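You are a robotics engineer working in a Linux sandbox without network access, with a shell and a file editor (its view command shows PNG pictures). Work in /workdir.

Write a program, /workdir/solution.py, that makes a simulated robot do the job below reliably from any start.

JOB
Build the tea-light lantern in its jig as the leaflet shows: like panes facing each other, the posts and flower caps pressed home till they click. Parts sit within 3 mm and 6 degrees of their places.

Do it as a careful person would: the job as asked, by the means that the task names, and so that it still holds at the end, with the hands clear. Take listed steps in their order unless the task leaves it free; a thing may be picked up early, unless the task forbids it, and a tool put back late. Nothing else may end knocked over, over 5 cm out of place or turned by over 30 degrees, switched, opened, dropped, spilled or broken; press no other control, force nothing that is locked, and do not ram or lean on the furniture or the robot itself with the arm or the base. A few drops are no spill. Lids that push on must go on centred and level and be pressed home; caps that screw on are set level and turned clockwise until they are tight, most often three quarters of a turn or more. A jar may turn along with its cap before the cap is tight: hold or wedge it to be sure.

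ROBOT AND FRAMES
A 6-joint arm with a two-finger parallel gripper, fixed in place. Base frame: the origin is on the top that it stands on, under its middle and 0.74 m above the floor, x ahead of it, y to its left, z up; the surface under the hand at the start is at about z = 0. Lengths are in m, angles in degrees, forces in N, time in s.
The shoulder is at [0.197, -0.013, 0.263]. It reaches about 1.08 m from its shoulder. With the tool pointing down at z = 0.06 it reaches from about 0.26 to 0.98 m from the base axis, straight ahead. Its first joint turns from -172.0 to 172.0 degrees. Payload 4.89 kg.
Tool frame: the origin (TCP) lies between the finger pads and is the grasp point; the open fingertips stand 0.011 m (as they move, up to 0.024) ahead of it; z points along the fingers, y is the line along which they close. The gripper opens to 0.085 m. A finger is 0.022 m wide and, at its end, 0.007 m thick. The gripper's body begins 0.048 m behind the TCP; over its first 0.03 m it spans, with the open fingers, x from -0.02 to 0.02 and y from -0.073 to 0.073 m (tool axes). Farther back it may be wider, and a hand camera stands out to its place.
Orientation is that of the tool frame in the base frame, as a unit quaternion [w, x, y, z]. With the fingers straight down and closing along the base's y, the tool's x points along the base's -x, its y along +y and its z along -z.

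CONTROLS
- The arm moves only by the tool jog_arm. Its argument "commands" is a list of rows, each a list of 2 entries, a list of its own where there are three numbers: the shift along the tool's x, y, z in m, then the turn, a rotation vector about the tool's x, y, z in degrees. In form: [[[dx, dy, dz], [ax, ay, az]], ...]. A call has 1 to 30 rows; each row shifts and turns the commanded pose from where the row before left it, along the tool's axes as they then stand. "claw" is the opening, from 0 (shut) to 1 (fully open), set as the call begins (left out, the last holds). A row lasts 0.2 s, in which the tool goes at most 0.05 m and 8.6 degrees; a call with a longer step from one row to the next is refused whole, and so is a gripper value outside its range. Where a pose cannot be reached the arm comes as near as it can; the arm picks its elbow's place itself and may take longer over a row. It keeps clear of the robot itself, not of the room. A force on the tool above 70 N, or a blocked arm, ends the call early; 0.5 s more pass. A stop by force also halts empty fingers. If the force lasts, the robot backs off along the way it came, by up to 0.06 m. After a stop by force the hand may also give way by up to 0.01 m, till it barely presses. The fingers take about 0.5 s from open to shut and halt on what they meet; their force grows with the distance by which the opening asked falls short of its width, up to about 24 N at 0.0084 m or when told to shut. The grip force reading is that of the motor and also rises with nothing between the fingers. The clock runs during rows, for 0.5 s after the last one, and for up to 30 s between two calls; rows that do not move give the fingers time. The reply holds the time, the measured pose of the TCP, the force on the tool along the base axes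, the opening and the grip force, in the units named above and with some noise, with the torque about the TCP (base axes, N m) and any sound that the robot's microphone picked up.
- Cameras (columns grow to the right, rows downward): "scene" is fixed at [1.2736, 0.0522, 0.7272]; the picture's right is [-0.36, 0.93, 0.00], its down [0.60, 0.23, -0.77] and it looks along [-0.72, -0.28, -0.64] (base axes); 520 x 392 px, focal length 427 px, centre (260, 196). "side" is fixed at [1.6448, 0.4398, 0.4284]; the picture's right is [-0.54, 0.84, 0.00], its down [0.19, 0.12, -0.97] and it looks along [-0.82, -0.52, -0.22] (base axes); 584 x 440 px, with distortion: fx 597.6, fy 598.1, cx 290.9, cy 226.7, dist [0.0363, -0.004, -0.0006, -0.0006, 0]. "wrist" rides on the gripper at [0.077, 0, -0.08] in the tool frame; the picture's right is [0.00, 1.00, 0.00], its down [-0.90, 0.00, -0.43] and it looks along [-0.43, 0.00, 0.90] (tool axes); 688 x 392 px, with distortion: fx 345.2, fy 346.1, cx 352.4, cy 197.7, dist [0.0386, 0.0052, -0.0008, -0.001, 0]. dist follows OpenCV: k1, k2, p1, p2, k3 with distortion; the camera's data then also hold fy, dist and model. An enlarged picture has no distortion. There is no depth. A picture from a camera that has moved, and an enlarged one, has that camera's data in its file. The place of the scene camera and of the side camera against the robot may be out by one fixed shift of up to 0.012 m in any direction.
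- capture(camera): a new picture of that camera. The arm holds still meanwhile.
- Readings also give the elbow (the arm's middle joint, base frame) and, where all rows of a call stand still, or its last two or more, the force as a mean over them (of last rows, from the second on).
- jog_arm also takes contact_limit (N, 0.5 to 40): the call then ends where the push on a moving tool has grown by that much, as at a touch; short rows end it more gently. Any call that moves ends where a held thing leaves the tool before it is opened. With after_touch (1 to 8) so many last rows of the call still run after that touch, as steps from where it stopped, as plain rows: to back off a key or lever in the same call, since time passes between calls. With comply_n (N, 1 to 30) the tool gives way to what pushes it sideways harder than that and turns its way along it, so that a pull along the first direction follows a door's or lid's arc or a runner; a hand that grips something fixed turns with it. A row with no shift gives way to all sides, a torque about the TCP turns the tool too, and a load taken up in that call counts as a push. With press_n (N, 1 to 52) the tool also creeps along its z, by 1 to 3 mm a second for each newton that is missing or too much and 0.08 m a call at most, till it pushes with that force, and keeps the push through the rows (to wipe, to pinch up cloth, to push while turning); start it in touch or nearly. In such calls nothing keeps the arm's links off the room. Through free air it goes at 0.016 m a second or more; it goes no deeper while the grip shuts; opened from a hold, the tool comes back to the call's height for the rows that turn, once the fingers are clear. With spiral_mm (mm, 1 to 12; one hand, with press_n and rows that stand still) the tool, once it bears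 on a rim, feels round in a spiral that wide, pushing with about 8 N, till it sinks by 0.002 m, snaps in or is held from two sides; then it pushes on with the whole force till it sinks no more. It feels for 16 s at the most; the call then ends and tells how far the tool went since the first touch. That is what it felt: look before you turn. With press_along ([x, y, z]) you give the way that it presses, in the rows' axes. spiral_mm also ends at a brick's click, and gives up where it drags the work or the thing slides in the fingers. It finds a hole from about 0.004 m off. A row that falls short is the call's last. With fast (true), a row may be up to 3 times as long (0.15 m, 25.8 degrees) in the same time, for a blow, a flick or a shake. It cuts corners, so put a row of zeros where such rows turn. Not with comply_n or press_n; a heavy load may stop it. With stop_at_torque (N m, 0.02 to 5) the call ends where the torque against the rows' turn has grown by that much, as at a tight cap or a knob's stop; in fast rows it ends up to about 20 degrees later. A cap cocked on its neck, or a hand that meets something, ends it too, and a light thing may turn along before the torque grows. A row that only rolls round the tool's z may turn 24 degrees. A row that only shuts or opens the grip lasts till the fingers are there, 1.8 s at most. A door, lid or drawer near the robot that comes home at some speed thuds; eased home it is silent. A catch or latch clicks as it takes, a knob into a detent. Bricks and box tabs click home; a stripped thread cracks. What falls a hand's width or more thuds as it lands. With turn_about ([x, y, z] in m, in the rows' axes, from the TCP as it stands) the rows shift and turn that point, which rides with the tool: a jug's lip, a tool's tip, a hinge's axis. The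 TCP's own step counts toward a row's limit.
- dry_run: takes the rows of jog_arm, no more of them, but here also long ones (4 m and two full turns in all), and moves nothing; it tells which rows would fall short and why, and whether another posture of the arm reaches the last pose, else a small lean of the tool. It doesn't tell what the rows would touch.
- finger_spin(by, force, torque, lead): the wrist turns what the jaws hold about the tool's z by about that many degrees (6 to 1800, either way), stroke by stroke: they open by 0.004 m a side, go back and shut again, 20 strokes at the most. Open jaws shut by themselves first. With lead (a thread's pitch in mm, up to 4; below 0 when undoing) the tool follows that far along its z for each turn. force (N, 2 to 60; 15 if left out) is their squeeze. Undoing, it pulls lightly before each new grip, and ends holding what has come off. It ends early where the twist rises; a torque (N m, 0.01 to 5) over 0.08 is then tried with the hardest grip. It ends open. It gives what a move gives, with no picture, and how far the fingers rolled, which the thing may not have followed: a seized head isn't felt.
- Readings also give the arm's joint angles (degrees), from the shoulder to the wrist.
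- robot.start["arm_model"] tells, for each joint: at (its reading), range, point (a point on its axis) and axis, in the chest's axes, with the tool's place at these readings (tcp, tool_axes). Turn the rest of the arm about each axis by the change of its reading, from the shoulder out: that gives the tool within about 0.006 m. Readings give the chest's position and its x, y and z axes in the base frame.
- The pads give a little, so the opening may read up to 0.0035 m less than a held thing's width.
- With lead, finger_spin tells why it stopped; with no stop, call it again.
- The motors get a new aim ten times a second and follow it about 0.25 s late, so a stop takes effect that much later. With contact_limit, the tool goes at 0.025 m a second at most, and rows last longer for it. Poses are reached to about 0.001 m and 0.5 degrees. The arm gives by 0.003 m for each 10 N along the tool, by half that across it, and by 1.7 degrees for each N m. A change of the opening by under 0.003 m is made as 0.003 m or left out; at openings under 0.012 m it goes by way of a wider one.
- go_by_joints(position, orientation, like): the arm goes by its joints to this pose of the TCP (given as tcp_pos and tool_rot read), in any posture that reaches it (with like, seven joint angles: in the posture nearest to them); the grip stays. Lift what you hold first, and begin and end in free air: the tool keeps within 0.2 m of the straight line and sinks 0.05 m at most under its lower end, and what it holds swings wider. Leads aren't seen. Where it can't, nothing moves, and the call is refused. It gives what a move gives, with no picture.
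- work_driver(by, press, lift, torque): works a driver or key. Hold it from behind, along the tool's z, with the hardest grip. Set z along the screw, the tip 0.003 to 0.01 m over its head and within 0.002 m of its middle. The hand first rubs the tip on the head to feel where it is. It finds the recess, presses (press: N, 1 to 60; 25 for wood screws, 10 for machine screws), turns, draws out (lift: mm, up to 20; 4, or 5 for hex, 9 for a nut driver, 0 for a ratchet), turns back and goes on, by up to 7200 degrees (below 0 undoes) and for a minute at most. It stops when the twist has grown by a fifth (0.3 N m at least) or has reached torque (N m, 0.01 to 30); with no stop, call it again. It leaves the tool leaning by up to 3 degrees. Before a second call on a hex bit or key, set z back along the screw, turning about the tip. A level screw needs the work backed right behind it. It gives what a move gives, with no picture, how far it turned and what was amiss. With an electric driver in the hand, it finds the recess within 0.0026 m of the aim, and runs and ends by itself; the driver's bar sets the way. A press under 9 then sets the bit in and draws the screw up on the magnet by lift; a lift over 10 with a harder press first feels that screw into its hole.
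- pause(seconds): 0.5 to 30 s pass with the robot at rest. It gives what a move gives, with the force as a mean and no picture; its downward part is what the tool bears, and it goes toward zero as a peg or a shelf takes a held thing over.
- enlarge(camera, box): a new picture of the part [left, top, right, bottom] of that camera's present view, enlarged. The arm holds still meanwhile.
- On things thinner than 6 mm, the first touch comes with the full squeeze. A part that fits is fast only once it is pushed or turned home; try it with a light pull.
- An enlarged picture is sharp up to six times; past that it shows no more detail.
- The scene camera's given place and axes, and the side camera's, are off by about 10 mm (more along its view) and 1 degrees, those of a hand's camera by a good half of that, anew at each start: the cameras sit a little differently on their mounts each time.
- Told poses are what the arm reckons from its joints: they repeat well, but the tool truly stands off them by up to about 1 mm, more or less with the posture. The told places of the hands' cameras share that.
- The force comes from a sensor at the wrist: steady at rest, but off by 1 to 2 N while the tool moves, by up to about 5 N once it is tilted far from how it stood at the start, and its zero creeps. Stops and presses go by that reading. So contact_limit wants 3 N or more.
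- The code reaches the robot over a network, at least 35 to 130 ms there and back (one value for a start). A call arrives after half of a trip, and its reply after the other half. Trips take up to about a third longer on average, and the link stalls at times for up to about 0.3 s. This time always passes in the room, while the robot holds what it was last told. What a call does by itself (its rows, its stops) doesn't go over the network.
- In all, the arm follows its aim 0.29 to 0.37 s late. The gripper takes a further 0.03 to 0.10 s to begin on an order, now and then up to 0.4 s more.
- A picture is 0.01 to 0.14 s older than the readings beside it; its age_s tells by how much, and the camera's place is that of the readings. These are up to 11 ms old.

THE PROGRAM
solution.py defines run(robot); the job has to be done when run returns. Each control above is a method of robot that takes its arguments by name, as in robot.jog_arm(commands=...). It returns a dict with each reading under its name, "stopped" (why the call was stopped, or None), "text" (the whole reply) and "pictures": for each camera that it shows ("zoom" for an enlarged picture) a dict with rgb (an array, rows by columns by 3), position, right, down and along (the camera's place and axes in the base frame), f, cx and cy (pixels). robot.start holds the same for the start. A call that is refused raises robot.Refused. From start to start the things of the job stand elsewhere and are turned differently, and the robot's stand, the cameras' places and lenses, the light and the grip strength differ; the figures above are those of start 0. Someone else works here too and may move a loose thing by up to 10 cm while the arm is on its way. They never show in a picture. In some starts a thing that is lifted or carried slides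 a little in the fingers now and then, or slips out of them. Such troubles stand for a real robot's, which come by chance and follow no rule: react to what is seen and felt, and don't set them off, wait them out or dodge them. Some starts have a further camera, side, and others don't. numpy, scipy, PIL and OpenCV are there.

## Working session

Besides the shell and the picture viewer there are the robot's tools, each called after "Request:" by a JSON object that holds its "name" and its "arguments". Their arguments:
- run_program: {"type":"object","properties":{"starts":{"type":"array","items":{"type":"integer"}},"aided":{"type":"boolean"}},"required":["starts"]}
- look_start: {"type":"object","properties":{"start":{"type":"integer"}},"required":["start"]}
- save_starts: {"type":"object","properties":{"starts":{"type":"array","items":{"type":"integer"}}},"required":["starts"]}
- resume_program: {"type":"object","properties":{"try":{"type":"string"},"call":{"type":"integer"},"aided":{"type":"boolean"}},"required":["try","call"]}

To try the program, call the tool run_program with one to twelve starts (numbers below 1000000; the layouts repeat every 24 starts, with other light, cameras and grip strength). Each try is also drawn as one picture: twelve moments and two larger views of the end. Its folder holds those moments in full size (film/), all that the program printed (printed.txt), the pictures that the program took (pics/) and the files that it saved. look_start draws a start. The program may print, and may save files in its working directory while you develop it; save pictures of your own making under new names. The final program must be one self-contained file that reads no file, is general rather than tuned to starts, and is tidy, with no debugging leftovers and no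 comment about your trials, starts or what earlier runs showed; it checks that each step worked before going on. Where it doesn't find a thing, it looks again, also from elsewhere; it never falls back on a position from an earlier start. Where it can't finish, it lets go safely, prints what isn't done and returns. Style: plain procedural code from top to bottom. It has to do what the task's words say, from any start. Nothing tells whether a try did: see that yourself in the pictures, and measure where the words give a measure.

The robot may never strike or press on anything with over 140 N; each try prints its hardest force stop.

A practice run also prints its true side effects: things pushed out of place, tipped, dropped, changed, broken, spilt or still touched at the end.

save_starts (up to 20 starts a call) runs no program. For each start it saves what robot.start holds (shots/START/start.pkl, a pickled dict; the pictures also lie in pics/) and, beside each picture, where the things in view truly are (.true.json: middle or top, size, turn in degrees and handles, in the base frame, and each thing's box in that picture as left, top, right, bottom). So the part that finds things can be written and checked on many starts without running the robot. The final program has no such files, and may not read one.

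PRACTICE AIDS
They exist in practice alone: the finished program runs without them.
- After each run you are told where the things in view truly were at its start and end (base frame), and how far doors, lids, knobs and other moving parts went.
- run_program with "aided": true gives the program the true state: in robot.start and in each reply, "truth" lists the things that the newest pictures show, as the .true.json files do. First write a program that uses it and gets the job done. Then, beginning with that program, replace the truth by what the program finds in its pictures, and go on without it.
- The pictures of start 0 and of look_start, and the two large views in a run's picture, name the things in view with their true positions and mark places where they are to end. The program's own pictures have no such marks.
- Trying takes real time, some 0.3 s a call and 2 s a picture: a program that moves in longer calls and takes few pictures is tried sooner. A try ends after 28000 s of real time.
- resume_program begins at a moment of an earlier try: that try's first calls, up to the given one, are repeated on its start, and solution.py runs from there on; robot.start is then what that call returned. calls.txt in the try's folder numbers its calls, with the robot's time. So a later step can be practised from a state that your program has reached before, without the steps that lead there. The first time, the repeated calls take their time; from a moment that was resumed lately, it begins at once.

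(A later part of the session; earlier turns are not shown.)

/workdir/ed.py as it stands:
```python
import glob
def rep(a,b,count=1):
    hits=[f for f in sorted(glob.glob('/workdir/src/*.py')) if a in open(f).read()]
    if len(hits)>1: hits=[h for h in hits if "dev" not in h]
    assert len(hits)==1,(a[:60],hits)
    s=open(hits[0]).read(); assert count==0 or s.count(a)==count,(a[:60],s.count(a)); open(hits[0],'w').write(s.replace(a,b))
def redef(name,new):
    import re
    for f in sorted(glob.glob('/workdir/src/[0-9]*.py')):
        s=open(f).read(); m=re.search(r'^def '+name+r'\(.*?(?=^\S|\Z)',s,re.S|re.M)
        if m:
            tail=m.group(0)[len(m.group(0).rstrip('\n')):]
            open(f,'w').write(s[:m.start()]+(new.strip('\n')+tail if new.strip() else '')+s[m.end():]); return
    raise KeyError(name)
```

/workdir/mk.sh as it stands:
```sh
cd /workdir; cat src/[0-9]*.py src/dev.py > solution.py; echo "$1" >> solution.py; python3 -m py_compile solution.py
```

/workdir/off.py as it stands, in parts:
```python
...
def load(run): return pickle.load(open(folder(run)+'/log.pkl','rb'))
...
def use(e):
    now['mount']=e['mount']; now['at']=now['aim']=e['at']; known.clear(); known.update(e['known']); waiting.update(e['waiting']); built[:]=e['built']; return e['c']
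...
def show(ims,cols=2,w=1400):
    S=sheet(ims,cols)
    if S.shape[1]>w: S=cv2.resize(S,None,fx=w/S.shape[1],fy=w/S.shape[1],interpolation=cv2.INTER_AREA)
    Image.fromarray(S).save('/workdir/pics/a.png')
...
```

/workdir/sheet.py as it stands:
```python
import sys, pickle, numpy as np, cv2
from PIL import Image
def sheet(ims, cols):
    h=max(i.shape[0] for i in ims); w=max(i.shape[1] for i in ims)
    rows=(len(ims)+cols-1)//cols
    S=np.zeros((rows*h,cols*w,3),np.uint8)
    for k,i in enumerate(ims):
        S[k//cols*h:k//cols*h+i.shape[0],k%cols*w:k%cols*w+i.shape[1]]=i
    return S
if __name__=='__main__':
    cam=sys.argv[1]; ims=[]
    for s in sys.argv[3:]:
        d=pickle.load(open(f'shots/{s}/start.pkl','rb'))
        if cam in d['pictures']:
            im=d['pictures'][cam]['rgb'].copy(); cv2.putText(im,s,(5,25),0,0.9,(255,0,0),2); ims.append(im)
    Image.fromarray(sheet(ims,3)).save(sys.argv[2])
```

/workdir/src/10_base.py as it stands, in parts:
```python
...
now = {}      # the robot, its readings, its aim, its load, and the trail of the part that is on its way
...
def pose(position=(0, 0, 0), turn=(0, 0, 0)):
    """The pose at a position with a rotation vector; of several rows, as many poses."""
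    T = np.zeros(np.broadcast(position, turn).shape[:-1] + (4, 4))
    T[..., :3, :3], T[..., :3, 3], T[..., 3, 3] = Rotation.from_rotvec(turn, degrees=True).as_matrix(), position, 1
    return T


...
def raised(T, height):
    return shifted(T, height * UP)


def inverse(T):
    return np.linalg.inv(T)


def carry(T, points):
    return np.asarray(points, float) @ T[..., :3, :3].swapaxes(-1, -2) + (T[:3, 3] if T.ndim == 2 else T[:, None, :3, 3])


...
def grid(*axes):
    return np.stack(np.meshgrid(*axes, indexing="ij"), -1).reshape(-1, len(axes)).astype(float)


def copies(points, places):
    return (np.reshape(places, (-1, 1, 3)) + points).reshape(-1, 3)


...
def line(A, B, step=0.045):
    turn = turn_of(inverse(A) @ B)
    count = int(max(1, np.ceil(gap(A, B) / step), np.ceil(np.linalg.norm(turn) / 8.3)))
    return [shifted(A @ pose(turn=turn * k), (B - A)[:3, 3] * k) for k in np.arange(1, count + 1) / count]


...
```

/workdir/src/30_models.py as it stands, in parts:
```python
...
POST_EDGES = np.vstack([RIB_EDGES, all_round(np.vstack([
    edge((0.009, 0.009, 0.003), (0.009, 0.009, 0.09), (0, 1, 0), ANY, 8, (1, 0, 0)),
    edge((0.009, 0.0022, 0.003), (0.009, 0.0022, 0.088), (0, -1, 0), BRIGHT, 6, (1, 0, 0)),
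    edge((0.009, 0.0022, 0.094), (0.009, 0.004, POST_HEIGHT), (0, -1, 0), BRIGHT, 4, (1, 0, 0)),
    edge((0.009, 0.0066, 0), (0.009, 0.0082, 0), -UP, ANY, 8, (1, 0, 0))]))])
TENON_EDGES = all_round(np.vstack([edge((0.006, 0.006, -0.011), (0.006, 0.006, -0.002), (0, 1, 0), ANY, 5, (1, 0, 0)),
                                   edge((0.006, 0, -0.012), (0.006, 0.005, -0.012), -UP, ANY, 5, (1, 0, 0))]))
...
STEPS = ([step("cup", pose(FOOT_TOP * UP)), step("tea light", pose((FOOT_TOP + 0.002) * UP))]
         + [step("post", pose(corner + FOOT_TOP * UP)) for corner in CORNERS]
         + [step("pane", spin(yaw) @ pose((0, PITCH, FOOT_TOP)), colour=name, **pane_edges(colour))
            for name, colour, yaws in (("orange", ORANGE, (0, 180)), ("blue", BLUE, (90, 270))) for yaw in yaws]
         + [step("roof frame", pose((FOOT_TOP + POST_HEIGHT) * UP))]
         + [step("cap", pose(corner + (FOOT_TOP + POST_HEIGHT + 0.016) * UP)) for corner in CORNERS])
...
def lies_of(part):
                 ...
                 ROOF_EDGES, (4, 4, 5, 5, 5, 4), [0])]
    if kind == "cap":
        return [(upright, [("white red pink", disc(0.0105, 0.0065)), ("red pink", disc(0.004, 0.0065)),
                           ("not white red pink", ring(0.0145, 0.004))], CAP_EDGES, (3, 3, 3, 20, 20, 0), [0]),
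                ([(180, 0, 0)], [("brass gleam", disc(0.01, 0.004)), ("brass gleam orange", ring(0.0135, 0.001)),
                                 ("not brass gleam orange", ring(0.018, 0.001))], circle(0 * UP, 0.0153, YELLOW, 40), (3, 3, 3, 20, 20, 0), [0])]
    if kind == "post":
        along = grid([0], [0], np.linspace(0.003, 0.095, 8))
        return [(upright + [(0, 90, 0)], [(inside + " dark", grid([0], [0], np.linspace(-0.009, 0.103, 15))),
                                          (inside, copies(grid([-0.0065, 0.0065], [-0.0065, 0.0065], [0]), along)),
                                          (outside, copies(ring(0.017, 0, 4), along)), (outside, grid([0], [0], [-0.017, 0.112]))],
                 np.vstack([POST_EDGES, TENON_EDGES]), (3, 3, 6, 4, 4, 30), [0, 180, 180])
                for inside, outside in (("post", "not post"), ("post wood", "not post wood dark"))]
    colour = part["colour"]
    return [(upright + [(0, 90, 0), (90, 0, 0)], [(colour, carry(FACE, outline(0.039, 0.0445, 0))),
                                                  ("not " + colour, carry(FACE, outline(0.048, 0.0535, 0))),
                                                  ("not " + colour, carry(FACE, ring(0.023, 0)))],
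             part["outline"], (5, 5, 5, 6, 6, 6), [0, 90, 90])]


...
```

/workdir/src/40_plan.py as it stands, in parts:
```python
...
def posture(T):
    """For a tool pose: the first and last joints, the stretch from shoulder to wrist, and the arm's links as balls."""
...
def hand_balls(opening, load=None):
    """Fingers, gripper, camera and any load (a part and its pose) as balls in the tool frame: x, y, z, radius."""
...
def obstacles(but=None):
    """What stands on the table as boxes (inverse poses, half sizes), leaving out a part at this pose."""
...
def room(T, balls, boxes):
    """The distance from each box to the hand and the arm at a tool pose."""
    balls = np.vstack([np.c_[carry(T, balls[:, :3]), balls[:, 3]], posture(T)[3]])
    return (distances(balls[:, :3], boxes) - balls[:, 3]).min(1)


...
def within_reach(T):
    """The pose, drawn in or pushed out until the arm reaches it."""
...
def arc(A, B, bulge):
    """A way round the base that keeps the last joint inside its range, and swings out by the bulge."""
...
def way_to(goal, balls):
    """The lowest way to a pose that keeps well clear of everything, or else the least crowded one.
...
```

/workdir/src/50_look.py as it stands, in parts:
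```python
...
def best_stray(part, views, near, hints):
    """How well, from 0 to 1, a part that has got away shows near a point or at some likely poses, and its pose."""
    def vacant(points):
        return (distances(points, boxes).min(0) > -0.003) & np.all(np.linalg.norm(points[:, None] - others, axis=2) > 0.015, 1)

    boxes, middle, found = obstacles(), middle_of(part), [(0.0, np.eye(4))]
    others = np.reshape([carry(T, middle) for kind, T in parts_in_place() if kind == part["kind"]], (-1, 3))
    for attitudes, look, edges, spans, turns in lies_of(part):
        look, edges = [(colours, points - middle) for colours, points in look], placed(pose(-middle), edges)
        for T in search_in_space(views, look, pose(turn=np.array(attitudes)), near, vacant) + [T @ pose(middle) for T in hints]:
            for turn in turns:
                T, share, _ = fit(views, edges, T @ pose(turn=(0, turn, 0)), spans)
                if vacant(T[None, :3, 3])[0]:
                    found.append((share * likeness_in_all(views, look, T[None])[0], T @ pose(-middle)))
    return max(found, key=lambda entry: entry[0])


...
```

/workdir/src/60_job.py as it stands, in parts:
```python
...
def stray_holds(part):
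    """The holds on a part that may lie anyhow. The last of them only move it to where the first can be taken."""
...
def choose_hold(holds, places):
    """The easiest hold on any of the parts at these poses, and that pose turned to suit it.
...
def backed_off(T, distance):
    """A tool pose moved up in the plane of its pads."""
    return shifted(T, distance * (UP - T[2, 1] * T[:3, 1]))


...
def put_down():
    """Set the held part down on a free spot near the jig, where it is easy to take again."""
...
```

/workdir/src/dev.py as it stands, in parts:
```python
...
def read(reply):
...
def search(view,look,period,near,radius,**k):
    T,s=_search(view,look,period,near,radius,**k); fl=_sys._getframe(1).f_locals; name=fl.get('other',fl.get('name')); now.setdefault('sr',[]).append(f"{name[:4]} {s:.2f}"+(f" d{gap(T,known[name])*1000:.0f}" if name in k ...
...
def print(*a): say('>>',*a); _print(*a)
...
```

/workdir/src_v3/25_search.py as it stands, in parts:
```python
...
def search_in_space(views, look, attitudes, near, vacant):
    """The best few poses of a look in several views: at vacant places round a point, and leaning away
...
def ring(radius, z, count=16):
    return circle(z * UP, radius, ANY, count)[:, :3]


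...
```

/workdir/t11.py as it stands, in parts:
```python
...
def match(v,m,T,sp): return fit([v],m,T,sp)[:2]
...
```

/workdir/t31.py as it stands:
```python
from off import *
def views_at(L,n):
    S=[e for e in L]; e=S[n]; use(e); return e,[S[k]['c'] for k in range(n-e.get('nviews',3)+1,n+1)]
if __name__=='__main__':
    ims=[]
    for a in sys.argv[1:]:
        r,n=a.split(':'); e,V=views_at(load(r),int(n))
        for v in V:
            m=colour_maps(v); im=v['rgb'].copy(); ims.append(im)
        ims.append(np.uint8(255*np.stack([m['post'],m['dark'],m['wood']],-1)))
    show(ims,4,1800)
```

Request:
{"name": "run_program", "arguments": {"starts": [24,25,26], "aided": true}}

```text
start 24: the program ran to its end; ended at 1221 s after 416 calls; force stops 0; side effects: none; picture: runs/027_start24/film.png
truly, at the start (base frame, m): brass cup middle [0.489, -0.433, 0.006], turned 7.0 degrees; pink tea light middle [0.929, -0.476, 0.008], turned -53.0 degrees; orange pane middle [0.347, -0.329, 0.054], turned -162.0 degrees; blue pane middle [0.238, -0.364, 0.054], turned -162.0 degrees; orange pane middle [0.255, -0.418, 0.054], turned -162.0 degrees; blue pane middle [0.364, -0.384, 0.054], turned -162.0 degrees; roof frame middle [0.777, -0.284, 0.011], turned -53.0 degrees; corner post middle [0.496, -0.146, 0.068], turned 163.0 degrees; corner post middle [0.443, -0.13, 0.068], turned 163.0 degrees; corner post middle [0.39, -0.114, 0.068], turned 163.0 degrees; corner post middle [0.338, -0.098, 0.068], turned 163.0 degrees; flower cap middle [0.935, -0.227, 0.026], turned 180.0 degrees; flower cap middle [0.935, -0.279, 0.026], turned -130.0 degrees; flower cap middle [0.935, -0.331, 0.026], turned -80.0 degrees; flower cap middle [0.935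, -0.383, 0.026], turned -30.0 degrees; post stand middle [0.417, -0.122, 0.01], turned 163.0 degrees
truly, at the end (base frame, m): brass cup middle [0.489, -0.433, 0.006], turned 7.0 degrees; pink tea light middle [0.929, -0.476, 0.008], turned -53.0 degrees; orange pane middle [0.347, -0.329, 0.054], turned -162.0 degrees; blue pane middle [0.238, -0.364, 0.054], turned -162.0 degrees; orange pane middle [0.255, -0.418, 0.054], turned -162.0 degrees; blue pane middle [0.364, -0.384, 0.054], turned -162.0 degrees; roof frame middle [0.777, -0.284, 0.011], turned -53.0 degrees; corner post middle [0.599, -0.237, 0.075], turned 180.0 degrees; corner post middle [0.443, -0.13, 0.068], turned 163.0 degrees; corner post middle [0.374, -0.154, 0.009], turned 106.0 degrees; corner post middle [0.338, -0.098, 0.068], turned 163.0 degrees; flower cap middle [0.935, -0.227, 0.026], turned 180.0 degrees; flower cap middle [0.935, -0.279, 0.026], turned -130.0 degrees; flower cap middle [0.935, -0.331, 0.026], turned -80.0 degrees; flower cap middle [0.935, -0.383, 0.026], turned -30.0 degrees; post stand middle [0.417, -0.122, 0.01], turned 163.0 degrees
The post: DEV drop.
The post: it was not found again.
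The post: DEV drop.
The post: the hand has no room or reach for it.
The post: the hand has no room or reach for it.
The post: the hand has no room or reach for it.
The post: the hand has no room or reach for it.
The post: the hand has no room or reach for it.
The post: the hand has no room or reach for it.
The post: the hand has no room or reach for it.
Stopped, as the post could not be set in. Not done: tea light, post, post, post, post, pane, pane, pane, pane, roof frame, cap, cap, cap, cap.

start 25: the program ran to its end; ended at 1056 s after 448 calls; force stops 0; side effects: none; picture: runs/027_start25/film.png
truly, at the start (base frame, m): brass cup middle [0.801, -0.182, 0.006], turned 99.0 degrees; pink tea light middle [1.06, -0.291, 0.008], turned 101.0 degrees; orange pane middle [0.376, -0.398, 0.054], turned -173.0 degrees; blue pane middle [0.261, -0.411, 0.054], turned -173.0 degrees; orange pane middle [0.268, -0.468, 0.054], turned -173.0 degrees; blue pane middle [0.382, -0.454, 0.054], turned -173.0 degrees; roof frame middle [0.543, -0.082, 0.011], turned 176.0 degrees; corner post middle [0.402, -0.294, 0.068], turned -172.0 degrees; corner post middle [0.347, -0.302, 0.068], turned -172.0 degrees; corner post middle [0.293, -0.31, 0.068], turned -172.0 degrees; corner post middle [0.238, -0.318, 0.068], turned -172.0 degrees; flower cap middle [0.941, -0.238, 0.026], turned -180.0 degrees; flower cap middle [0.941, -0.29, 0.026], turned -130.0 degrees; flower cap middle [0.942, -0.342, 0.026], turned -80.0 degrees; flower cap middle [0.942, -0.394, 0.026], turned -30.0 degrees; lantern foot middle [0.55, -0.285, 0.02], turned 180.0 degrees
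truly, at the end (base frame, m): brass cup middle [0.801, -0.182, 0.006], turned 99.0 degrees; pink tea light middle [1.06, -0.291, 0.008], turned 101.0 degrees; orange pane middle [0.375, -0.396, 0.054], turned -173.0 degrees; blue pane middle [0.261, -0.411, 0.054], turned -173.0 degrees; orange pane middle [0.268, -0.468, 0.054], turned -173.0 degrees; blue pane middle [0.382, -0.454, 0.054], turned -173.0 degrees; roof frame middle [0.543, -0.082, 0.011], turned 176.0 degrees; corner post middle [0.598, -0.237, 0.075], turned 180.0 degrees; corner post middle [0.502, -0.237, 0.075], turned -1.0 degrees; corner post middle [0.501, -0.333, 0.075], turned -90.0 degrees; corner post middle [0.597, -0.333, 0.075], turned 180.0 degrees; flower cap middle [0.941, -0.238, 0.026], turned -180.0 degrees; flower cap middle [0.941, -0.29, 0.026], turned -130.0 degrees; flower cap middle [0.942, -0.342, 0.026], turned -80.0 degrees; flower cap middle [0.942, -0.394, 0.026], turned -30.0 degrees; lantern foot middle [0.55, -0.285, 0.02], turned 180.0 degrees
The post: DEV drop.
The post: it has to be put down and taken anew.
The post: DEV drop.
The post: it has to be put down and taken anew.
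The post: it has to be put down and taken anew.
The post: DEV drop.
The post: it has to be put down and taken anew.
The post: it is not where it was seen.
The post: it has to be put down and taken anew.
The post: DEV drop.
The post: it has to be put down and taken anew.
The post: it has to be put down and taken anew.
The lantern is built.

start 26: the program ran to its end; ended at 1051 s after 446 calls; force stops 0; side effects: none; picture: runs/027_start26/film.png
truly, at the start (base frame, m): brass cup middle [0.638, -0.123, 0.006], turned 7.0 degrees; pink tea light middle [0.542, -0.1, 0.008], turned -101.0 degrees; orange pane middle [0.393, -0.388, 0.054], turned -175.0 degrees; blue pane middle [0.279, -0.399, 0.054], turned -175.0 degrees; orange pane middle [0.284, -0.456, 0.054], turned -175.0 degrees; blue pane middle [0.399, -0.445, 0.054], turned -175.0 degrees; roof frame middle [0.715, -0.258, 0.011], turned -177.0 degrees; corner post middle [0.406, -0.176, 0.068], turned 163.0 degrees; corner post middle [0.354, -0.16, 0.068], turned 163.0 degrees; corner post middle [0.301, -0.144, 0.068], turned 163.0 degrees; corner post middle [0.249, -0.128, 0.068], turned 163.0 degrees; flower cap middle [0.924, -0.176, 0.026], turned 167.0 degrees; flower cap middle [0.912, -0.226, 0.026], turned -143.0 degrees; flower cap middle [0.9, -0.277, 0.026], turned -93.0 degrees; flower cap middle [0.888, -0.327, 0.026], turned -43.0 degrees
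truly, at the end (base frame, m): brass cup middle [0.638, -0.123, 0.006], turned 7.0 degrees; pink tea light middle [0.542, -0.098, 0.008], turned -101.0 degrees; orange pane middle [0.393, -0.388, 0.054], turned -175.0 degrees; blue pane middle [0.279, -0.399, 0.054], turned -175.0 degrees; orange pane middle [0.284, -0.456, 0.054], turned -175.0 degrees; blue pane middle [0.399, -0.445, 0.054], turned -175.0 degrees; roof frame middle [0.715, -0.258, 0.011], turned -177.0 degrees; corner post middle [0.598, -0.237, 0.075], turned -89.0 degrees; corner post middle [0.502, -0.238, 0.075], turned -180.0 degrees; corner post middle [0.502, -0.334, 0.075], turned -89.0 degrees; corner post middle [0.598, -0.333, 0.075], turned 1.0 degrees; flower cap middle [0.924, -0.176, 0.026], turned 167.0 degrees; flower cap middle [0.912, -0.226, 0.026], turned -143.0 degrees; flower cap middle [0.9, -0.277, 0.026], turned -93.0 degrees; flower cap middle [0.888, -0.327, 0.026], turned -43.0 degrees; lantern foot middle [0.55, -0.285, 0.02], turned -179.0 degrees
The post: DEV drop.
The post: it has to be put down and taken anew.
The post: the hand has no room or reach for it.
The post: DEV drop.
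The post: it has to be put down and taken anew.
The post: DEV drop.
The post: it has to be put down and taken anew.
The post: the fingers did not close on it.
The post: it has to be put down and taken anew.
The post: DEV drop.
The post: it has to be put down and taken anew.
The post: it has to be put down and taken anew.
The post: the hand has no room or reach for it.
The lantern is built.
```

```bash
cd /workdir && cat > r2.py <<'E'
"""recovery report: drops, accepted strays, holds, troubles"""
import sys,re,glob
for d in sorted(glob.glob(f'/workdir/runs/{int(sys.argv[1]):03d}_start*'),key=lambda d:int(d.split('start')[1])):
    if len(sys.argv)>2 and d.split('start')[1] not in sys.argv[2:]: continue
    print('==',d.split('/')[-1]); out=[]; last=None
    for l in open(d+'/out.txt').read().split('\n'):
        t=l[:5].strip(); m=re.search(r'#(\d+) stray \d views \[.*?\] ([\d.]+) (\[.*?\]) t (\d+)(?:.*true-est (\[.*?\]))?',l)
        if m:
            e=max(map(abs,eval(m.group(5)))) if m.group(5) else 999; last=f"#{m.group(1)} {[int(v) for v in eval(m.group(3))]} t{m.group(4)} e{e:.1f}".replace(', ',',')
            out.append(m.group(2)[1:]+('' if e<10 else 'x')); continue
        m=re.search(r'NOTE grip .* tilt (\S+) low \S+ roll \S+ stretch \S+ room \[ *(\S+) +(\S+)',l)
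        if m: out+= [last or '',f"tilt{m.group(1)[:-2]} room{m.group(2)}{m.group(3)}"]; last=None; continue
        if '>>' in l or 'Error' in l:
            print(t,' '.join(out),last or '',re.sub(r'.*>> (The )?','>> ',l)[:60]); out=[]; last=None
        elif re.match(r'\s*\d+ (cup|tea light|post|pane|roof frame|cap) ?(\w*)$',l) and out: print(t,' '.join(out),last or '','OK'); out=[]; last=None
        elif 'spiral' in l: out.append('spiral')
        elif re.search(r'take touch True',l): out.append('touch')
        elif re.search(r'put_down touch',l): out.append('down'+l.split()[3][0])
        elif re.search(r'! (thud|None the)',l) : out.append('!'+l.split()[2])
E
python3 r2.py 27 | cut -c1-200
```

```text
== 027_start24
59 !thud  >> post: DEV drop.
778 .26x .23x .21x .23x .25x .24x .27x .28x .25x .21x .18x .21x .24x .14x .22x .32x .19x .17x .26x .29x .23x .20x .19x .25x .21x .22x .21x .12x .25x .27x .16x .27x .17x #115 [196,-400,24] t74 e234.2 >
872 .49 .54 #122 [493,-132,79] t0 e0.7 tilt0 room28.54. spiral  OK
889 !thud  >> post: DEV drop.
933 .45 .49 #137 [374,-154,9] t90 e0.3 >> post: the hand has no room or reach for it.
978 .42 .49 #144 [374,-154,9] t90 e0.3 >> post: the hand has no room or reach for it.
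1026 .52 .57 #151 [374,-154,9] t90 e0.4 >> post: the hand has no room or reach for it.
1071 .50 .55 #158 [374,-154,9] t90 e0.3 >> post: the hand has no room or reach for it.
1118 .43 .51 #165 [374,-154,9] t90 e0.2 >> post: the hand has no room or reach for it.
1166 .52 .55 #172 [374,-154,9] t90 e0.3 >> post: the hand has no room or reach for it.
1211 .46 .56 #179 [374,-154,10] t90 e0.5 >> post: the hand has no room or reach for it.
1211   >> Stopped, as the post could not be set in. Not done: tea l
== 027_start25
72 !thud  >> post: DEV drop.
225 .20x .21x .21x .17x .50 .50 #36 [471,-262,32] t70 e0.8 tilt-45 room11.17.  >> post: it has to be put down and taken anew.
315 downT .50 .58 #43 [791,-367,59] t0 e0.5 tilt0 room74.125.  OK
334 !thud  >> post: DEV drop.
402 .50 .57 #58 [297,-243,10] t90 e0.8 tilt0 room3.3.  >> post: it has to be put down and taken anew.
471 downT .57 .57 #65 [813,-345,9] t90 e1.0 tilt-45 room4.30.  >> post: it has to be put down and taken anew.
562 downT .45 .57 #72 [357,-147,60] t0 e0.4 tilt0 room74.109.  OK
585 !thud  >> post: DEV drop.
646 .51 .56 #89 [459,-355,23] t96 e0.5 tilt-45 room0.7.  >> post: it has to be put down and taken anew.
737 downT .46 .70 #96 [793,-368,60] t0 e0.7 tilt0 room74.124.  OK
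765   >> post: it is not where it was seen.
833 .24 .47 #113 [413,-294,30] t90 e0.7 tilt-35 room25.35.  >> post: it has to be put down and taken anew.
837   >> post: DEV drop.
900 .52 .61 #120 [281,-229,10] t90 e0.8 tilt0 room4.88.  >> post: it has to be put down and taken anew.
966 downT .54 .57 #127 [760,-376,9] t89 e0.4 tilt-45 room4.14.  >> post: it has to be put down and taken anew.
1054 downT .39 .59 #134 [767,-381,60] t0 e0.8 tilt0 room74.121.  >> lantern is built.
== 027_start26
67 !thud  >> post: DEV drop.
130 .59 .68 #22 [483,-126,9] t90 e0.4 tilt-45 room5.14.  >> post: it has to be put down and taken anew.
179 downT .51 .59 #29 [748,-449,63] t180 e2.7 >> post: the hand has no room or reach for it.
269 .48 .56 #36 [748,-449,60] t0 e0.5 tilt0 room74.95.  OK
289 !thud  >> post: DEV drop.
355 .58 .58 #51 [364,-230,10] t90 e0.6 tilt-55 room4.18.  >> post: it has to be put down and taken anew.
442 downT .53 .56 #58 [735,-455,60] t0 e0.3 tilt0 room74.93.  OK
459 !thud  >> post: DEV drop.
522 .52 .52 #73 [331,-217,11] t88 e1.8 tilt0 room4.4.  >> post: it has to be put down and taken anew.
592 downT .59 .59 #80 [312,-285,10] t90 e0.6 tilt-45 room5.17.  >> post: the fingers did not close on it.
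658 .62 .61 #87 [264,-254,9] t90 e0.3 tilt-35 room4.13.  >> post: it has to be put down and taken anew.
754 downT .45 .61 #94 [724,-456,60] t0 e0.1 tilt0 room60.61.  OK
774 !thud  >> post: DEV drop.
840 .46 .63 #109 [280,-172,29] t66 e0.3 tilt0 room3.21.  >> post: it has to be put down and taken anew.
910 downT .49 .59 #116 [733,-442,9] t90 e0.8 tilt-45 room4.44.  >> post: it has to be put down and taken anew.
958 downT .50 .60 #123 [750,-429,63] t180 e2.5 >> post: the hand has no room or reach for it.
1049 .46 .57 #130 [751,-429,60] t0 e0.6 tilt0 room74.104. spiral  >> lantern is built.
```

```bash
cd /workdir && awk '$1>=588 && $1<=600' runs/027_start26/out.txt | cut -c1-170; awk '$1>=59 && $1<=125' runs/027_start24/out.txt | cut -c1-170; python3 - <<'E'
from t31 import *
L=load('27s24'); ims=[L[k]['c']['rgb'] for k in (17,18,19)]
L=load('27s26'); ims+=[L[k]['c']['rgb'] for k in (78,79,83)]
show(ims,3,1500)
E
```

```text
  592 >> The post: the fingers did not close on it.
  600   #81 is_seated [2.4, -3.7, 0.0] [0.0, 0.0, 0.0] 0.23 
   59   ! thud  [0.4954, -0.1461, 0.2671]
   59   DROP from [495.0, -146.0, 20.0]
   59     [([0.493, -0.132, 0.08], 0), ([0.443, -0.13, 0.068], 0), ([0.39, -0.114, 0.068], 0), ([0.338, -0.098, 0.068], 0), ([0.417, -0.122, 0.01], 0)]
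   59     [([0.493, -0.133, 0.08], 1), ([0.443, -0.13, 0.068], 0), ([0.39, -0.114, 0.068], 0), ([0.338, -0.098, 0.068], 0), ([0.417, -0.122, 0.01], 0)]
   59 >> The post: DEV drop.
   68   #16 is_seated [-7.3, -3.6, 0.0] [0.0, 0.0, -0.0] 0.18 
   78   NOTE #19 stray 3 views [495.0, -146.0] 0.26 [464.0, -332.0, 2.0] t 93 | true-est [-56.9, -1.8, -205.8] t0
  102   NOTE #22 stray 3 views [464.0, -332.0] 0.23 [515.0, -372.0, -1.0] t 90 | true-est [101.7, 232.5, 22.3] t0
  123   NOTE #25 stray 3 views [550.0, -285.0] 0.21 [558.0, -357.0, 20.0] t 91 | true-est [114.4, 211.8, 28.3] t0
```

View /workdir/pics/a.png

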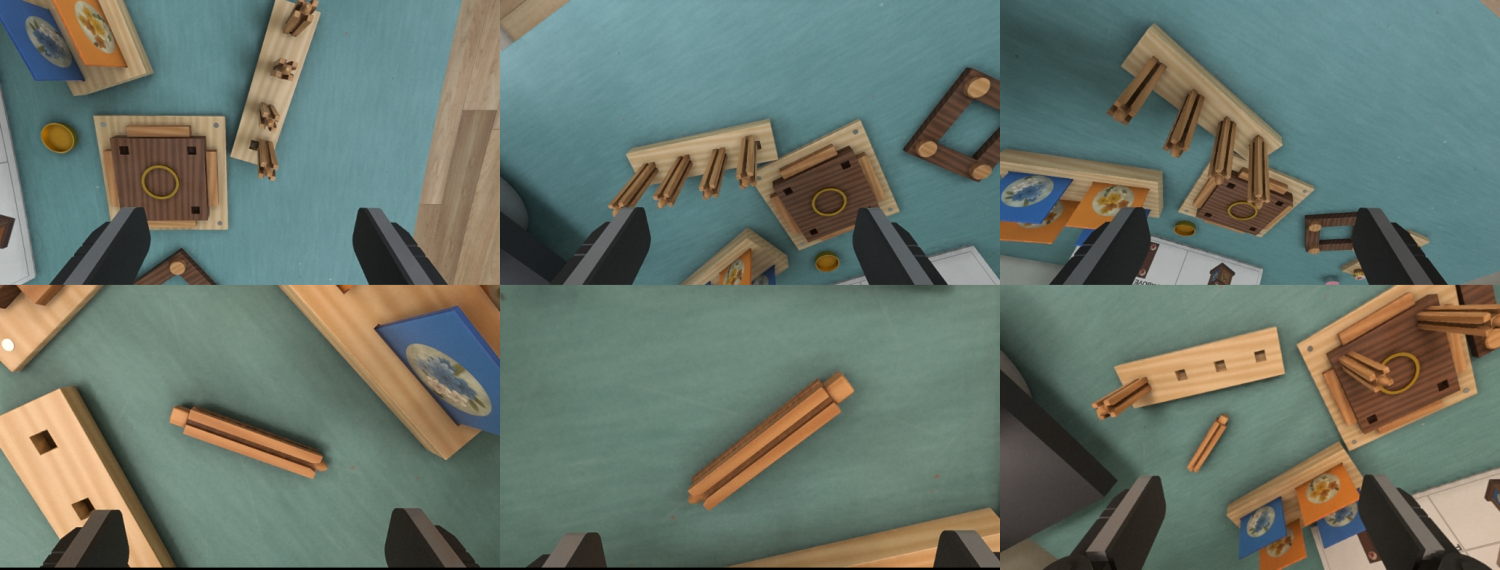

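```bash
cd /workdir && python3 - <<'E'
from ed import *
rep('''        return [(upright + [(0, 90, 0)], [(inside + " dark", grid([0], [0], np.linspace(-0.009, 0.103, 15))),
                                          (inside, copies(grid([-0.0065, 0.0065], [-0.0065, 0.0065], [0]), along)),
                                          (outside, copies(ring(0.017, 0, 4), along)), (outside, grid([0], [0], [-0.017, 0.112]))],
                 np.vstack([POST_EDGES, TENON_EDGES]), (3, 3, 6, 4, 4, 30), [0, 180, 180])
                for inside, outside in (("post", "not post"), ("post wood", "not post wood dark"))]
''','''        dull, lit = ([(inside + " dark", grid([0], [0], np.linspace(-0.009, 0.103, 15))),
                      (inside, copies(grid([-0.0065, 0.0065], [-0.0065, 0.0065], [0]), along)),
                      (outside, copies(ring(0.017, 0, 4), along)), (outside, grid([0], [0], [-0.017, 0.112]))]
                     for inside, outside in (("post", "not post"), ("post wood", "not post wood dark")))
        return [(attitudes, look, np.vstack([POST_EDGES, TENON_EDGES]), (3, 3, 6, 4, 4, 30), turns) for attitudes, look, turns
                in ((upright, dull, [0, 0]), ([(0, 90, 0)], dull, [0, 180, 180]), ([(0, 90, 0)], lit, [0, 180, 180]))]
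''')
rep('''np.array(attitudes)), near, vacant) + [T @ pose(middle) for T in hints]:''','''np.array(attitudes)), near, vacant) + likely:''')
rep('''        for T in search_in_space(views, look, pose(turn=np.array(attitudes)), near, vacant) + likely:''',
'''        attitudes = pose(turn=np.array(attitudes))
        likely = [T @ pose(middle) for T in hints if (T[2, 2] > 0.7) == (attitudes[0, 2, 2] > 0.7) or len(attitudes) > 1]
        for T in search_in_space(views, look, attitudes, near, vacant) + likely:''')
E
python3 t32.py 27 post | awk '{ if ($11>3 || $9<0.40) print; else n++ } END {print n, "good"}'; bash mk.sh "DROPS={0:.5,1:.4,10:.5,11:.3,12:.5,13:.6,14:.7}"
```

```text
Still running in the background as job /tmp/bash_jobs.1000/4f1c7db87da3 (pid 6683).
```

Request:
{"name": "run_program", "arguments": {"starts": [27,28,29,30], "aided": true}}

```text
start 27: the program ran to its end; ended at 279 s after 114 calls; force stops 0; side effects: lantern post is still touched; picture: runs/028_start27/film.png
truly, at the start (base frame, m): brass cup middle [0.364, -0.585, 0.006], turned -99.0 degrees; pink tea light middle [0.043, -0.666, 0.008], turned -97.0 degrees; orange pane middle [0.354, -0.836, 0.054], turned -112.0 degrees; blue pane middle [0.311, -0.943, 0.054], turned -112.0 degrees; orange pane middle [0.364, -0.964, 0.054], turned -112.0 degrees; blue pane middle [0.407, -0.857, 0.054], turned -112.0 degrees; roof frame middle [0.155, -0.288, 0.011], turned 85.0 degrees; corner post middle [0.077, -0.747, 0.068], turned -73.0 degrees; corner post middle [0.093, -0.799, 0.068], turned -73.0 degrees; corner post middle [0.109, -0.852, 0.068], turned -73.0 degrees; corner post middle [0.125, -0.905, 0.068], turned -73.0 degrees; flower cap middle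 [0.296, -0.265, 0.026], turned -106.0 degrees; flower cap middle [0.346, -0.279, 0.026], turned -56.0 degrees; flower cap middle [0.396, -0.294, 0.026], turned -6.0 degrees; flower cap middle [0.445, -0.308, 0.026], turned 44.0 degrees; lantern foot middle [0.235, -0.6, 0.02], turned -90.0 degrees
truly, at the end (base frame, m): brass cup middle [0.364, -0.585, 0.006], turned -99.0 degrees; pink tea light middle [0.044, -0.665, 0.008], turned -98.0 degrees; orange pane middle [0.354, -0.836, 0.054], turned -112.0 degrees; blue pane middle [0.311, -0.943, 0.054], turned -112.0 degrees; orange pane middle [0.364, -0.964, 0.054], turned -112.0 degrees; blue pane middle [0.407, -0.857, 0.054], turned -112.0 degrees; roof frame middle [0.155, -0.288, 0.011], turned 85.0 degrees; corner post middle [0.077, -0.747, 0.068], turned -73.0 degrees; corner post middle [0.125, -0.69, 0.05], turned -153.0 degrees; corner post middle [0.109, -0.852, 0.068], turned -73.0 degrees; corner post middle [0.125, -0.905, 0.068], turned -73.0 degrees; flower cap middle [0.296, -0.265, 0.026], turned -106.0 degrees; flower cap middle [0.346, -0.279, 0.026], turned -56.0 degrees; flower cap middle [0.396, -0.294, 0.026], turned -6.0 degrees; flower cap middle [0.445, -0.308, 0.026], turned 44.0 degrees; lantern foot middle [0.235, -0.6, 0.02], turned -90.0 degrees
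The post: DEV drop.
The post: the hand has no room or reach for it.
The post: the hand has no room or reach for it.
The post: the hand has no room or reach for it.
The post: it has to be put down and taken anew.
The post: the hand has no room or reach for it.
The post: the hand has no room or reach for it.
The post: the hand has no room or reach for it.
Stopped, as the post could not be set in. Not done: cup, tea light, post, post, post, post, pane, pane, pane, pane, roof frame, cap, cap, cap, cap.
The hand is not clear, as the hand has no room or reach for it.

start 28: the program ran to its end; ended at 883 s after 380 calls; force stops 0; side effects: none; picture: runs/028_start28/film.png
truly, at the start (base frame, m): brass cup middle [0.708, -0.192, 0.006], turned 113.0 degrees; pink tea light middle [0.751, -0.099, 0.008], turned 116.0 degrees; orange pane middle [0.34, -0.332, 0.054], turned -150.0 degrees; blue pane middle [0.241, -0.39, 0.054], turned -150.0 degrees; orange pane middle [0.269, -0.439, 0.054], turned -150.0 degrees; blue pane middle [0.369, -0.381, 0.054], turned -150.0 degrees; roof frame middle [0.782, -0.422, 0.011], turned 94.0 degrees; corner post middle [0.474, -0.085, 0.068], turned -155.0 degrees; corner post middle [0.424, -0.108, 0.068], turned -155.0 degrees; corner post middle [0.374, -0.132, 0.068], turned -155.0 degrees; corner post middle [0.324, -0.155, 0.068], turned -155.0 degrees; flower cap middle [0.965, -0.149, 0.026], turned 168.0 degrees; flower cap middle [0.954, -0.2, 0.026], turned -142.0 degrees; flower cap middle [0.944, -0.25, 0.026], turned -92.0 degrees; flower cap middle [0.933, -0.301, 0.026], turned -42.0 degrees
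truly, at the end (base frame, m): brass cup middle [0.708, -0.192, 0.006], turned 113.0 degrees; pink tea light middle [0.751, -0.099, 0.008], turned 116.0 degrees; orange pane middle [0.34, -0.332, 0.054], turned -150.0 degrees; blue pane middle [0.241, -0.39, 0.054], turned -150.0 degrees; orange pane middle [0.269, -0.439, 0.054], turned -150.0 degrees; blue pane middle [0.369, -0.381, 0.054], turned -150.0 degrees; roof frame middle [0.782, -0.422, 0.011], turned 94.0 degrees; corner post middle [0.502, -0.237, 0.075], turned -91.0 degrees; corner post middle [0.501, -0.333, 0.075], turned 180.0 degrees; corner post middle [0.598, -0.238, 0.075], turned 89.0 degrees; corner post middle [0.597, -0.334, 0.075], turned 180.0 degrees; flower cap middle [0.965, -0.149, 0.026], turned 168.0 degrees; flower cap middle [0.954, -0.2, 0.026], turned -142.0 degrees; flower cap middle [0.944, -0.25, 0.026], turned -92.0 degrees; flower cap middle [0.933, -0.301, 0.026], turned -42.0 degrees; lantern foot middle [0.55, -0.285, 0.02], turned 180.0 degrees
The post: DEV drop.
The post: it has to be put down and taken anew.
The post: DEV drop.
The post: it has to be put down and taken anew.
The post: DEV drop.
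The post: DEV drop.
The post: it has to be put down and taken anew.
The post: it has to be put down and taken anew.
The lantern is built.

start 29: the program ran to its end; ended at 1259 s after 560 calls; force stops 0; side effects: none; picture: runs/028_start29/film.png
truly, at the start (base frame, m): brass cup middle [0.412, -0.315, 0.006], turned -73.0 degrees; pink tea light middle [0.283, 0.003, 0.008], turned -91.0 degrees; orange pane middle [0.815, -0.124, 0.054], turned 9.0 degrees; blue pane middle [0.928, -0.106, 0.054], turned 9.0 degrees; orange pane middle [0.919, -0.05, 0.054], turned 9.0 degrees; blue pane middle [0.806, -0.068, 0.054], turned 9.0 degrees; roof frame middle [0.434, -0.055, 0.011], turned -111.0 degrees; corner post middle [0.812, -0.309, 0.068], turned 0.0 degrees; corner post middle [0.867, -0.31, 0.068], turned 0.0 degrees; corner post middle [0.922, -0.31, 0.068], turned 0.0 degrees; corner post middle [0.977, -0.31, 0.068], turned 0.0 degrees; flower cap middle [0.278, -0.353, 0.026], turned 5.0 degrees; flower cap middle [0.273, -0.301, 0.026], turned 55.0 degrees; flower cap middle [0.269, -0.25, 0.026], turned 105.0 degrees; flower cap middle [0.265, -0.198, 0.026], turned 155.0 degrees; peg strip middle [0.271, -0.276, 0.014], turned 5.0 degrees
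truly, at the end (base frame, m): brass cup middle [0.412, -0.315, 0.006], turned -73.0 degrees; pink tea light middle [0.283, 0.003, 0.008], turned -91.0 degrees; orange pane middle [0.815, -0.124, 0.054], turned 9.0 degrees; blue pane middle [0.928, -0.106, 0.054], turned 9.0 degrees; orange pane middle [0.919, -0.05, 0.054], turned 9.0 degrees; blue pane middle [0.806, -0.068, 0.054], turned 9.0 degrees; roof frame middle [0.434, -0.055, 0.011], turned -111.0 degrees; corner post middle [0.648, -0.117, 0.075], turned -90.0 degrees; corner post middle [0.552, -0.118, 0.075], turned 0.0 degrees; corner post middle [0.553, -0.214, 0.075], turned 90.0 degrees; corner post middle [0.649, -0.213, 0.075], turned -180.0 degrees; flower cap middle [0.278, -0.353, 0.026], turned 5.0 degrees; flower cap middle [0.273, -0.301, 0.026], turned 55.0 degrees; flower cap middle [0.269, -0.25, 0.026], turned 105.0 degrees; flower cap middle [0.265, -0.198, 0.026], turned 155.0 degrees; lantern foot middle [0.601, -0.165, 0.02], turned 0.0 degrees
The post: DEV drop.
The post: it slipped out of the fingers.
The post: it has to be put down and taken anew.
The post: DEV drop.
The post: it has to be put down and taken anew.
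The post: it has to be put down and taken anew.
The post: it slipped out of the fingers.
The post: it has to be put down and taken anew.
The post: DEV drop.
The post: it has to be put down and taken anew.
The post: it has to be put down and taken anew.
The post: DEV drop.
The post: it has to be put down and taken anew.
The post: it has to be put down and taken anew.
The post: it slipped out of the fingers.
The post: it has to be put down and taken anew.
The post: it has to be put down and taken anew.
The lantern is built.

start 30: the program ran to its end; ended at 922 s after 408 calls; force stops 0; side effects: none; picture: runs/028_start30/film.png
truly, at the start (base frame, m): brass cup middle [0.408, -0.417, 0.006], turned -55.0 degrees; pink tea light middle [0.271, -0.133, 0.008], turned -59.0 degrees; orange pane middle [0.801, -0.295, 0.054], turned -58.0 degrees; blue pane middle [0.861, -0.393, 0.054], turned -58.0 degrees; orange pane middle [0.91, -0.363, 0.054], turned -58.0 degrees; blue pane middle [0.849, -0.265, 0.054], turned -58.0 degrees; roof frame middle [0.453, -0.137, 0.011], turned -137.0 degrees; corner post middle [0.632, -0.52, 0.068], turned -28.0 degrees; corner post middle [0.68, -0.546, 0.068], turned -28.0 degrees; corner post middle [0.728, -0.572, 0.068], turned -28.0 degrees; corner post middle [0.777, -0.598, 0.068], turned -28.0 degrees; flower cap middle [0.364, 0.054, 0.026], turned -69.0 degrees; flower cap middle [0.412, 0.073, 0.026], turned -19.0 degrees; flower cap middle [0.46, 0.092, 0.026], turned 31.0 degrees; flower cap middle [0.509, 0.111, 0.026], turned 81.0 degrees; lantern foot middle [0.591, -0.258, 0.02], turned -45.0 degrees
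truly, at the end (base frame, m): brass cup middle [0.408, -0.417, 0.006], turned -55.0 degrees; pink tea light middle [0.271, -0.133, 0.008], turned -59.0 degrees; orange pane middle [0.803, -0.293, 0.054], turned -59.0 degrees; blue pane middle [0.862, -0.391, 0.054], turned -59.0 degrees; orange pane middle [0.91, -0.362, 0.054], turned -59.0 degrees; blue pane middle [0.851, -0.264, 0.054], turned -59.0 degrees; roof frame middle [0.453, -0.137, 0.011], turned -137.0 degrees; corner post middle [0.523, -0.258, 0.075], turned 45.0 degrees; corner post middle [0.591, -0.19, 0.075], turned 45.0 degrees; corner post middle [0.591, -0.326, 0.075], turned -45.0 degrees; corner post middle [0.659, -0.258, 0.075], turned -135.0 degrees; flower cap middle [0.364, 0.054, 0.026], turned -69.0 degrees; flower cap middle [0.412, 0.073, 0.026], turned -19.0 degrees; flower cap middle [0.46, 0.092, 0.026], turned 31.0 degrees; flower cap middle [0.509, 0.111, 0.026], turned 81.0 degrees; lantern foot middle [0.591, -0.258, 0.02], turned -45.0 degrees
The post: DEV drop.
The post: it has to be put down and taken anew.
The post: DEV drop.
The post: it has to be put down and taken anew.
The post: DEV drop.
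The post: the fingers met something on their way down.
The post: the fingers met something on their way down.
The post: it has to be put down and taken anew.
The post: it has to be put down and taken anew.
The post: DEV drop.
The post: it has to be put down and taken anew.
The lantern is built.
```

```bash
cd /workdir && cat /tmp/bash_jobs.1000/4f1c7db87da3/stdout | cut -c1-80 | tail -22; python3 r2.py 28 27 29 30| cut -c1-150 | grep -v "t0 e0.*OK"; tail -12 runs/028_start27/out.txt | cut -c1-150
```

```text
027_start24 25 far off 16 old 0.21 new 0.22 d 245 10s
027_start24 31 far off 15 old 0.25 new 0.30 d 181 11s
027_start24 34 near off 15 old 0.24 new 0.22 d 172 9s
027_start24 40 near off 16 old 0.28 new 0.23 d 253 9s
027_start24 46 near off 13 old 0.21 new 0.24 d 204 9s
027_start25 21 far off 5 old 0.2 new 0.24 d 200 11s
027_start25 24 near off 13 old 0.21 new 0.19 d 130 10s
027_start25 30 near off 16 old 0.17 new 0.21 d 135 9s
027_start25 131 far off 2 old 0.39 new 0.39 d 1 10s
62 good
== 028_start27
70 !thud  >> post: DEV drop.
115 .67 .58 #23 [125,-690,9] t90 e0.6 tilt-45 room4.11.  >> post: the hand has no room or reach for it.
162 .53 .58 #30 [124,-689,9] t90 e0.8 tilt-45 room4.5.  >> post: the hand has no room or reach for it.
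212 .51 .61 #37 [124,-690,9] t90 e0.7 tilt-45 room4.11.  >> post: the hand has no room or reach for it.
279 .51 .66 #44 [124,-690,9] t90 e0.7 tilt-45 room4.5.  >> post: it has to be put down and taken anew.
279   >> post: the hand has no room or reach for it.
279   >> post: the hand has no room or reach for it.
279   >> post: the hand has no room or reach for it.
279   >> Stopped, as the post could not be set in. Not done: cup, 
279   >> hand is not clear, as the hand has no room or reach for i
== 028_start29
60 !thud  >> post: DEV drop.
126 .52 .57 #22 [758,-226,10] t90 e0.6 tilt-45 room5.22.  >> post: it slipped out of the fingers.
185 .57 .51 #31 [757,-227,9] t89 e0.9 tilt-45 room5.14.  >> post: it has to be put down and taken anew.
296 !thud  >> post: DEV drop.
357 .57 .65 #53 [735,-196,9] t90 e0.3 tilt0 room2.18.  >> post: it has to be put down and taken anew.
423 downT .57 .65 #60 [642,-404,9] t89 e1.1 tilt-45 room5.22.  >> post: it has to be put down and taken anew.
426   >> post: it slipped out of the fingers.
489 .59 .74 #69 [641,-354,10] t90 e0.5 tilt-45 room5.17.  >> post: it has to be put down and taken anew.
580 downT .43 .53 #76 [658,-393,59] t0 e1.1 tilt0 room73.129.  OK
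599 !thud  >> post: DEV drop.
660 .63 .68 #91 [748,-344,9] t90 e1.0 tilt0 room3.23.  >> post: it has to be put down and taken anew.
724 downT .53 .62 #98 [566,-416,9] t90 e0.6 tilt-45 room5.152.  >> post: it has to be put down and taken anew.
823 downT .46 .53 #105 [566,-418,59] t0 e1.2 tilt0 room74.147. spiral  OK
844 !thud  >> post: DEV drop.
911 .58 .60 #120 [738,-219,9] t90 e0.7 tilt0 room2.21.  >> post: it has to be put down and taken anew.
974 downT .57 .60 #127 [639,-403,9] t89 e0.8 tilt-45 room4.27.  >> post: it has to be put down and taken anew.
1043 downT .47 .50 #134 [656,-393,60] t0 e1.2 tilt0 room74.129. !thud  >> post: it slipped out of the fingers.
1107 .24x .53 #144 [650,-204,36] t90 e1.1 tilt0 room3.8.  >> post: it has to be put down and taken anew.
1172 downT .58 .61 #151 [640,-404,9] t90 e1.0 tilt-45 room4.22.  >> post: it has to be put down and taken anew.
1257 downT .48 .54 #158 [656,-392,60] t0 e1.0 tilt0 room74.129. spiral  >> lantern is built.
== 028_start30
69 !thud  >> post: DEV drop.
134 .38 .51 #23 [653,-524,29] t90 e0.2 tilt-45 room4.6.  >> post: it has to be put down and taken anew.
243 !thud  >> post: DEV drop.
308 .66 .58 #45 [526,-443,9] t90 e0.5 tilt-45 room4.33.  >> post: it has to be put down and taken anew.
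415 !thud  >> post: DEV drop.
474 .51 .59 #67 [726,-392,9] t89 e0.7 tilt-35 room2.4. touch  >> post: the fingers met something on their way down.
526 .57 .62 #74 [726,-392,9] t90 e0.7 tilt-35 room1.4. touch  >> post: the fingers met something on their way down.
590 .71 .62 #81 [726,-392,9] t90 e0.7 tilt0 room3.65.  >> post: it has to be put down and taken anew.
656 downT .65 .63 #88 [350,-280,9] t90 e0.2 tilt-45 room4.20.  >> post: it has to be put down and taken anew.
762 !thud  >> post: DEV drop.
825 .55 .58 #110 [761,-430,9] t90 e0.1 tilt-35 room2.3.  >> post: it has to be put down and taken anew.
920 downT .41 .56 #117 [335,-289,60] t0 e0.3 tilt0 room74.92. spiral  >> lantern is built.
  212 >> The post: the hand has no room or reach for it.
  226   #38 is_seated [-0.2, 3.8, 0.0] [0.0, 0.0, -0.0] 0.24 
  238   NOTE #41 stray 3 views [146.0, -732.0] 0.51 [123.0, -690.0, 8.0] t 90 | true-est [-0.7, -1.3, -0.7] t90
  260   NOTE #44 stray 3 views [123.0, -690.0] 0.66 [124.0, -690.0, 9.0] t 90 | true-est [-0.2, -0.3, -0.7] t90
  260   NOTE grip [ 146. -732.] tilt -45.0 low 0.002 roll 144 stretch 0.431 room [ 4.  5. 14.]
  279 >> The post: it has to be put down and taken anew.
  279 >> The post: the hand has no room or reach for it.
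  279 >> The post: the hand has no room or reach for it.
  279 >> The post: the hand has no room or reach for it.
  279 >> Stopped, as the post could not be set in. Not done: cup, tea light, post, post, post, post, pane, pane, pane, pane, roof frame, cap, cap, cap
  279 >> The hand is not clear, as the hand has no room or reach for it.
cpu 84
```

```bash
cd /workdir && cat > t33.py <<'E'
from off import *
np.set_printoptions(suppress=True,precision=3)
L=load('28s27')
def why(goal,balls):
    start,boxes=now['aim'],obstacles(); print('  start',start[:3,3],start[:3,2],np.round(posture(start)[:3],2),'goal',goal[:3,3],goal[:3,2],np.round(posture(goal)[:3],2))
    ends = [(T, room(T, balls, boxes), (carry(T, balls[:, :3])[:, 2] - balls[:, 3]).min()) for T in (start, goal)]
    for height in np.arange(.05,.4,.12):
        A, B = (within_reach(raised(T, max(0, height - lowest))) for T, _, lowest in ends); way = line(start, A) + arc(A, B, 0) + line(B, goal)
        M=np.array([room(T, balls, boxes) for T in way])
        print('   h',round(height,2),len(way),[(int(b),int(M[:,b].argmin()),round(float(M[:,b].min()),3),round(float(M[0,b]),3),round(float(M[-1,b]),3)) for b in np.flatnonzero(M.min(0)<0.01)])
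for n in (23,44):
    e=L[n]; use(e); now['tried']=[]; part=STEPS[2]; h,T=choose_hold(stray_holds(part),[e['stray']]); goal=backed_off(T@h['grip'],h['hover']); balls=hand_balls(.085)
    try: print(len(way_to(goal,balls)))
    except Trouble: why(goal,balls)
now['aim']=now['at']=raised(T@h['grip'],.04); now['load']=h,inverse(h['grip']); now['width']=.018
def travel(goal,opening=None):
    balls=hand_balls(.018,now['load']); why(goal,balls); way_to(goal,balls); raise SystemExit
put_down()
E
python3 t33.py
```

```text
  start [ 0.101 -0.67   0.155] [ 0.002 -0.005 -1.   ] [-98.11 -57.86   0.57] goal [ 0.104 -0.651  0.086] [ 0.325 -0.626 -0.709] [-109.45  142.91    0.4 ]
   h 0.05 28 [(2, 22, -0.023, 0.032, 0.001), (17, 17, 0.009, 0.03, 0.052)]
   h 0.17 30 [(2, 23, -0.023, 0.033, 0.001)]
   h 0.29 35 [(2, 26, -0.023, 0.033, 0.001)]
6Traceback (most recent call last):
  File "/workdir/t33.py", line 18, in <module>
    put_down()
    ~~~~~~~~^^
  File "<string>", line 1082, in put_down
  File "<string>", line 795, in travel
  File "<string>", line 789, in way_to
  File "<string>", line 737, in easiest
off.Trouble: the hand has no room or reach for it
```

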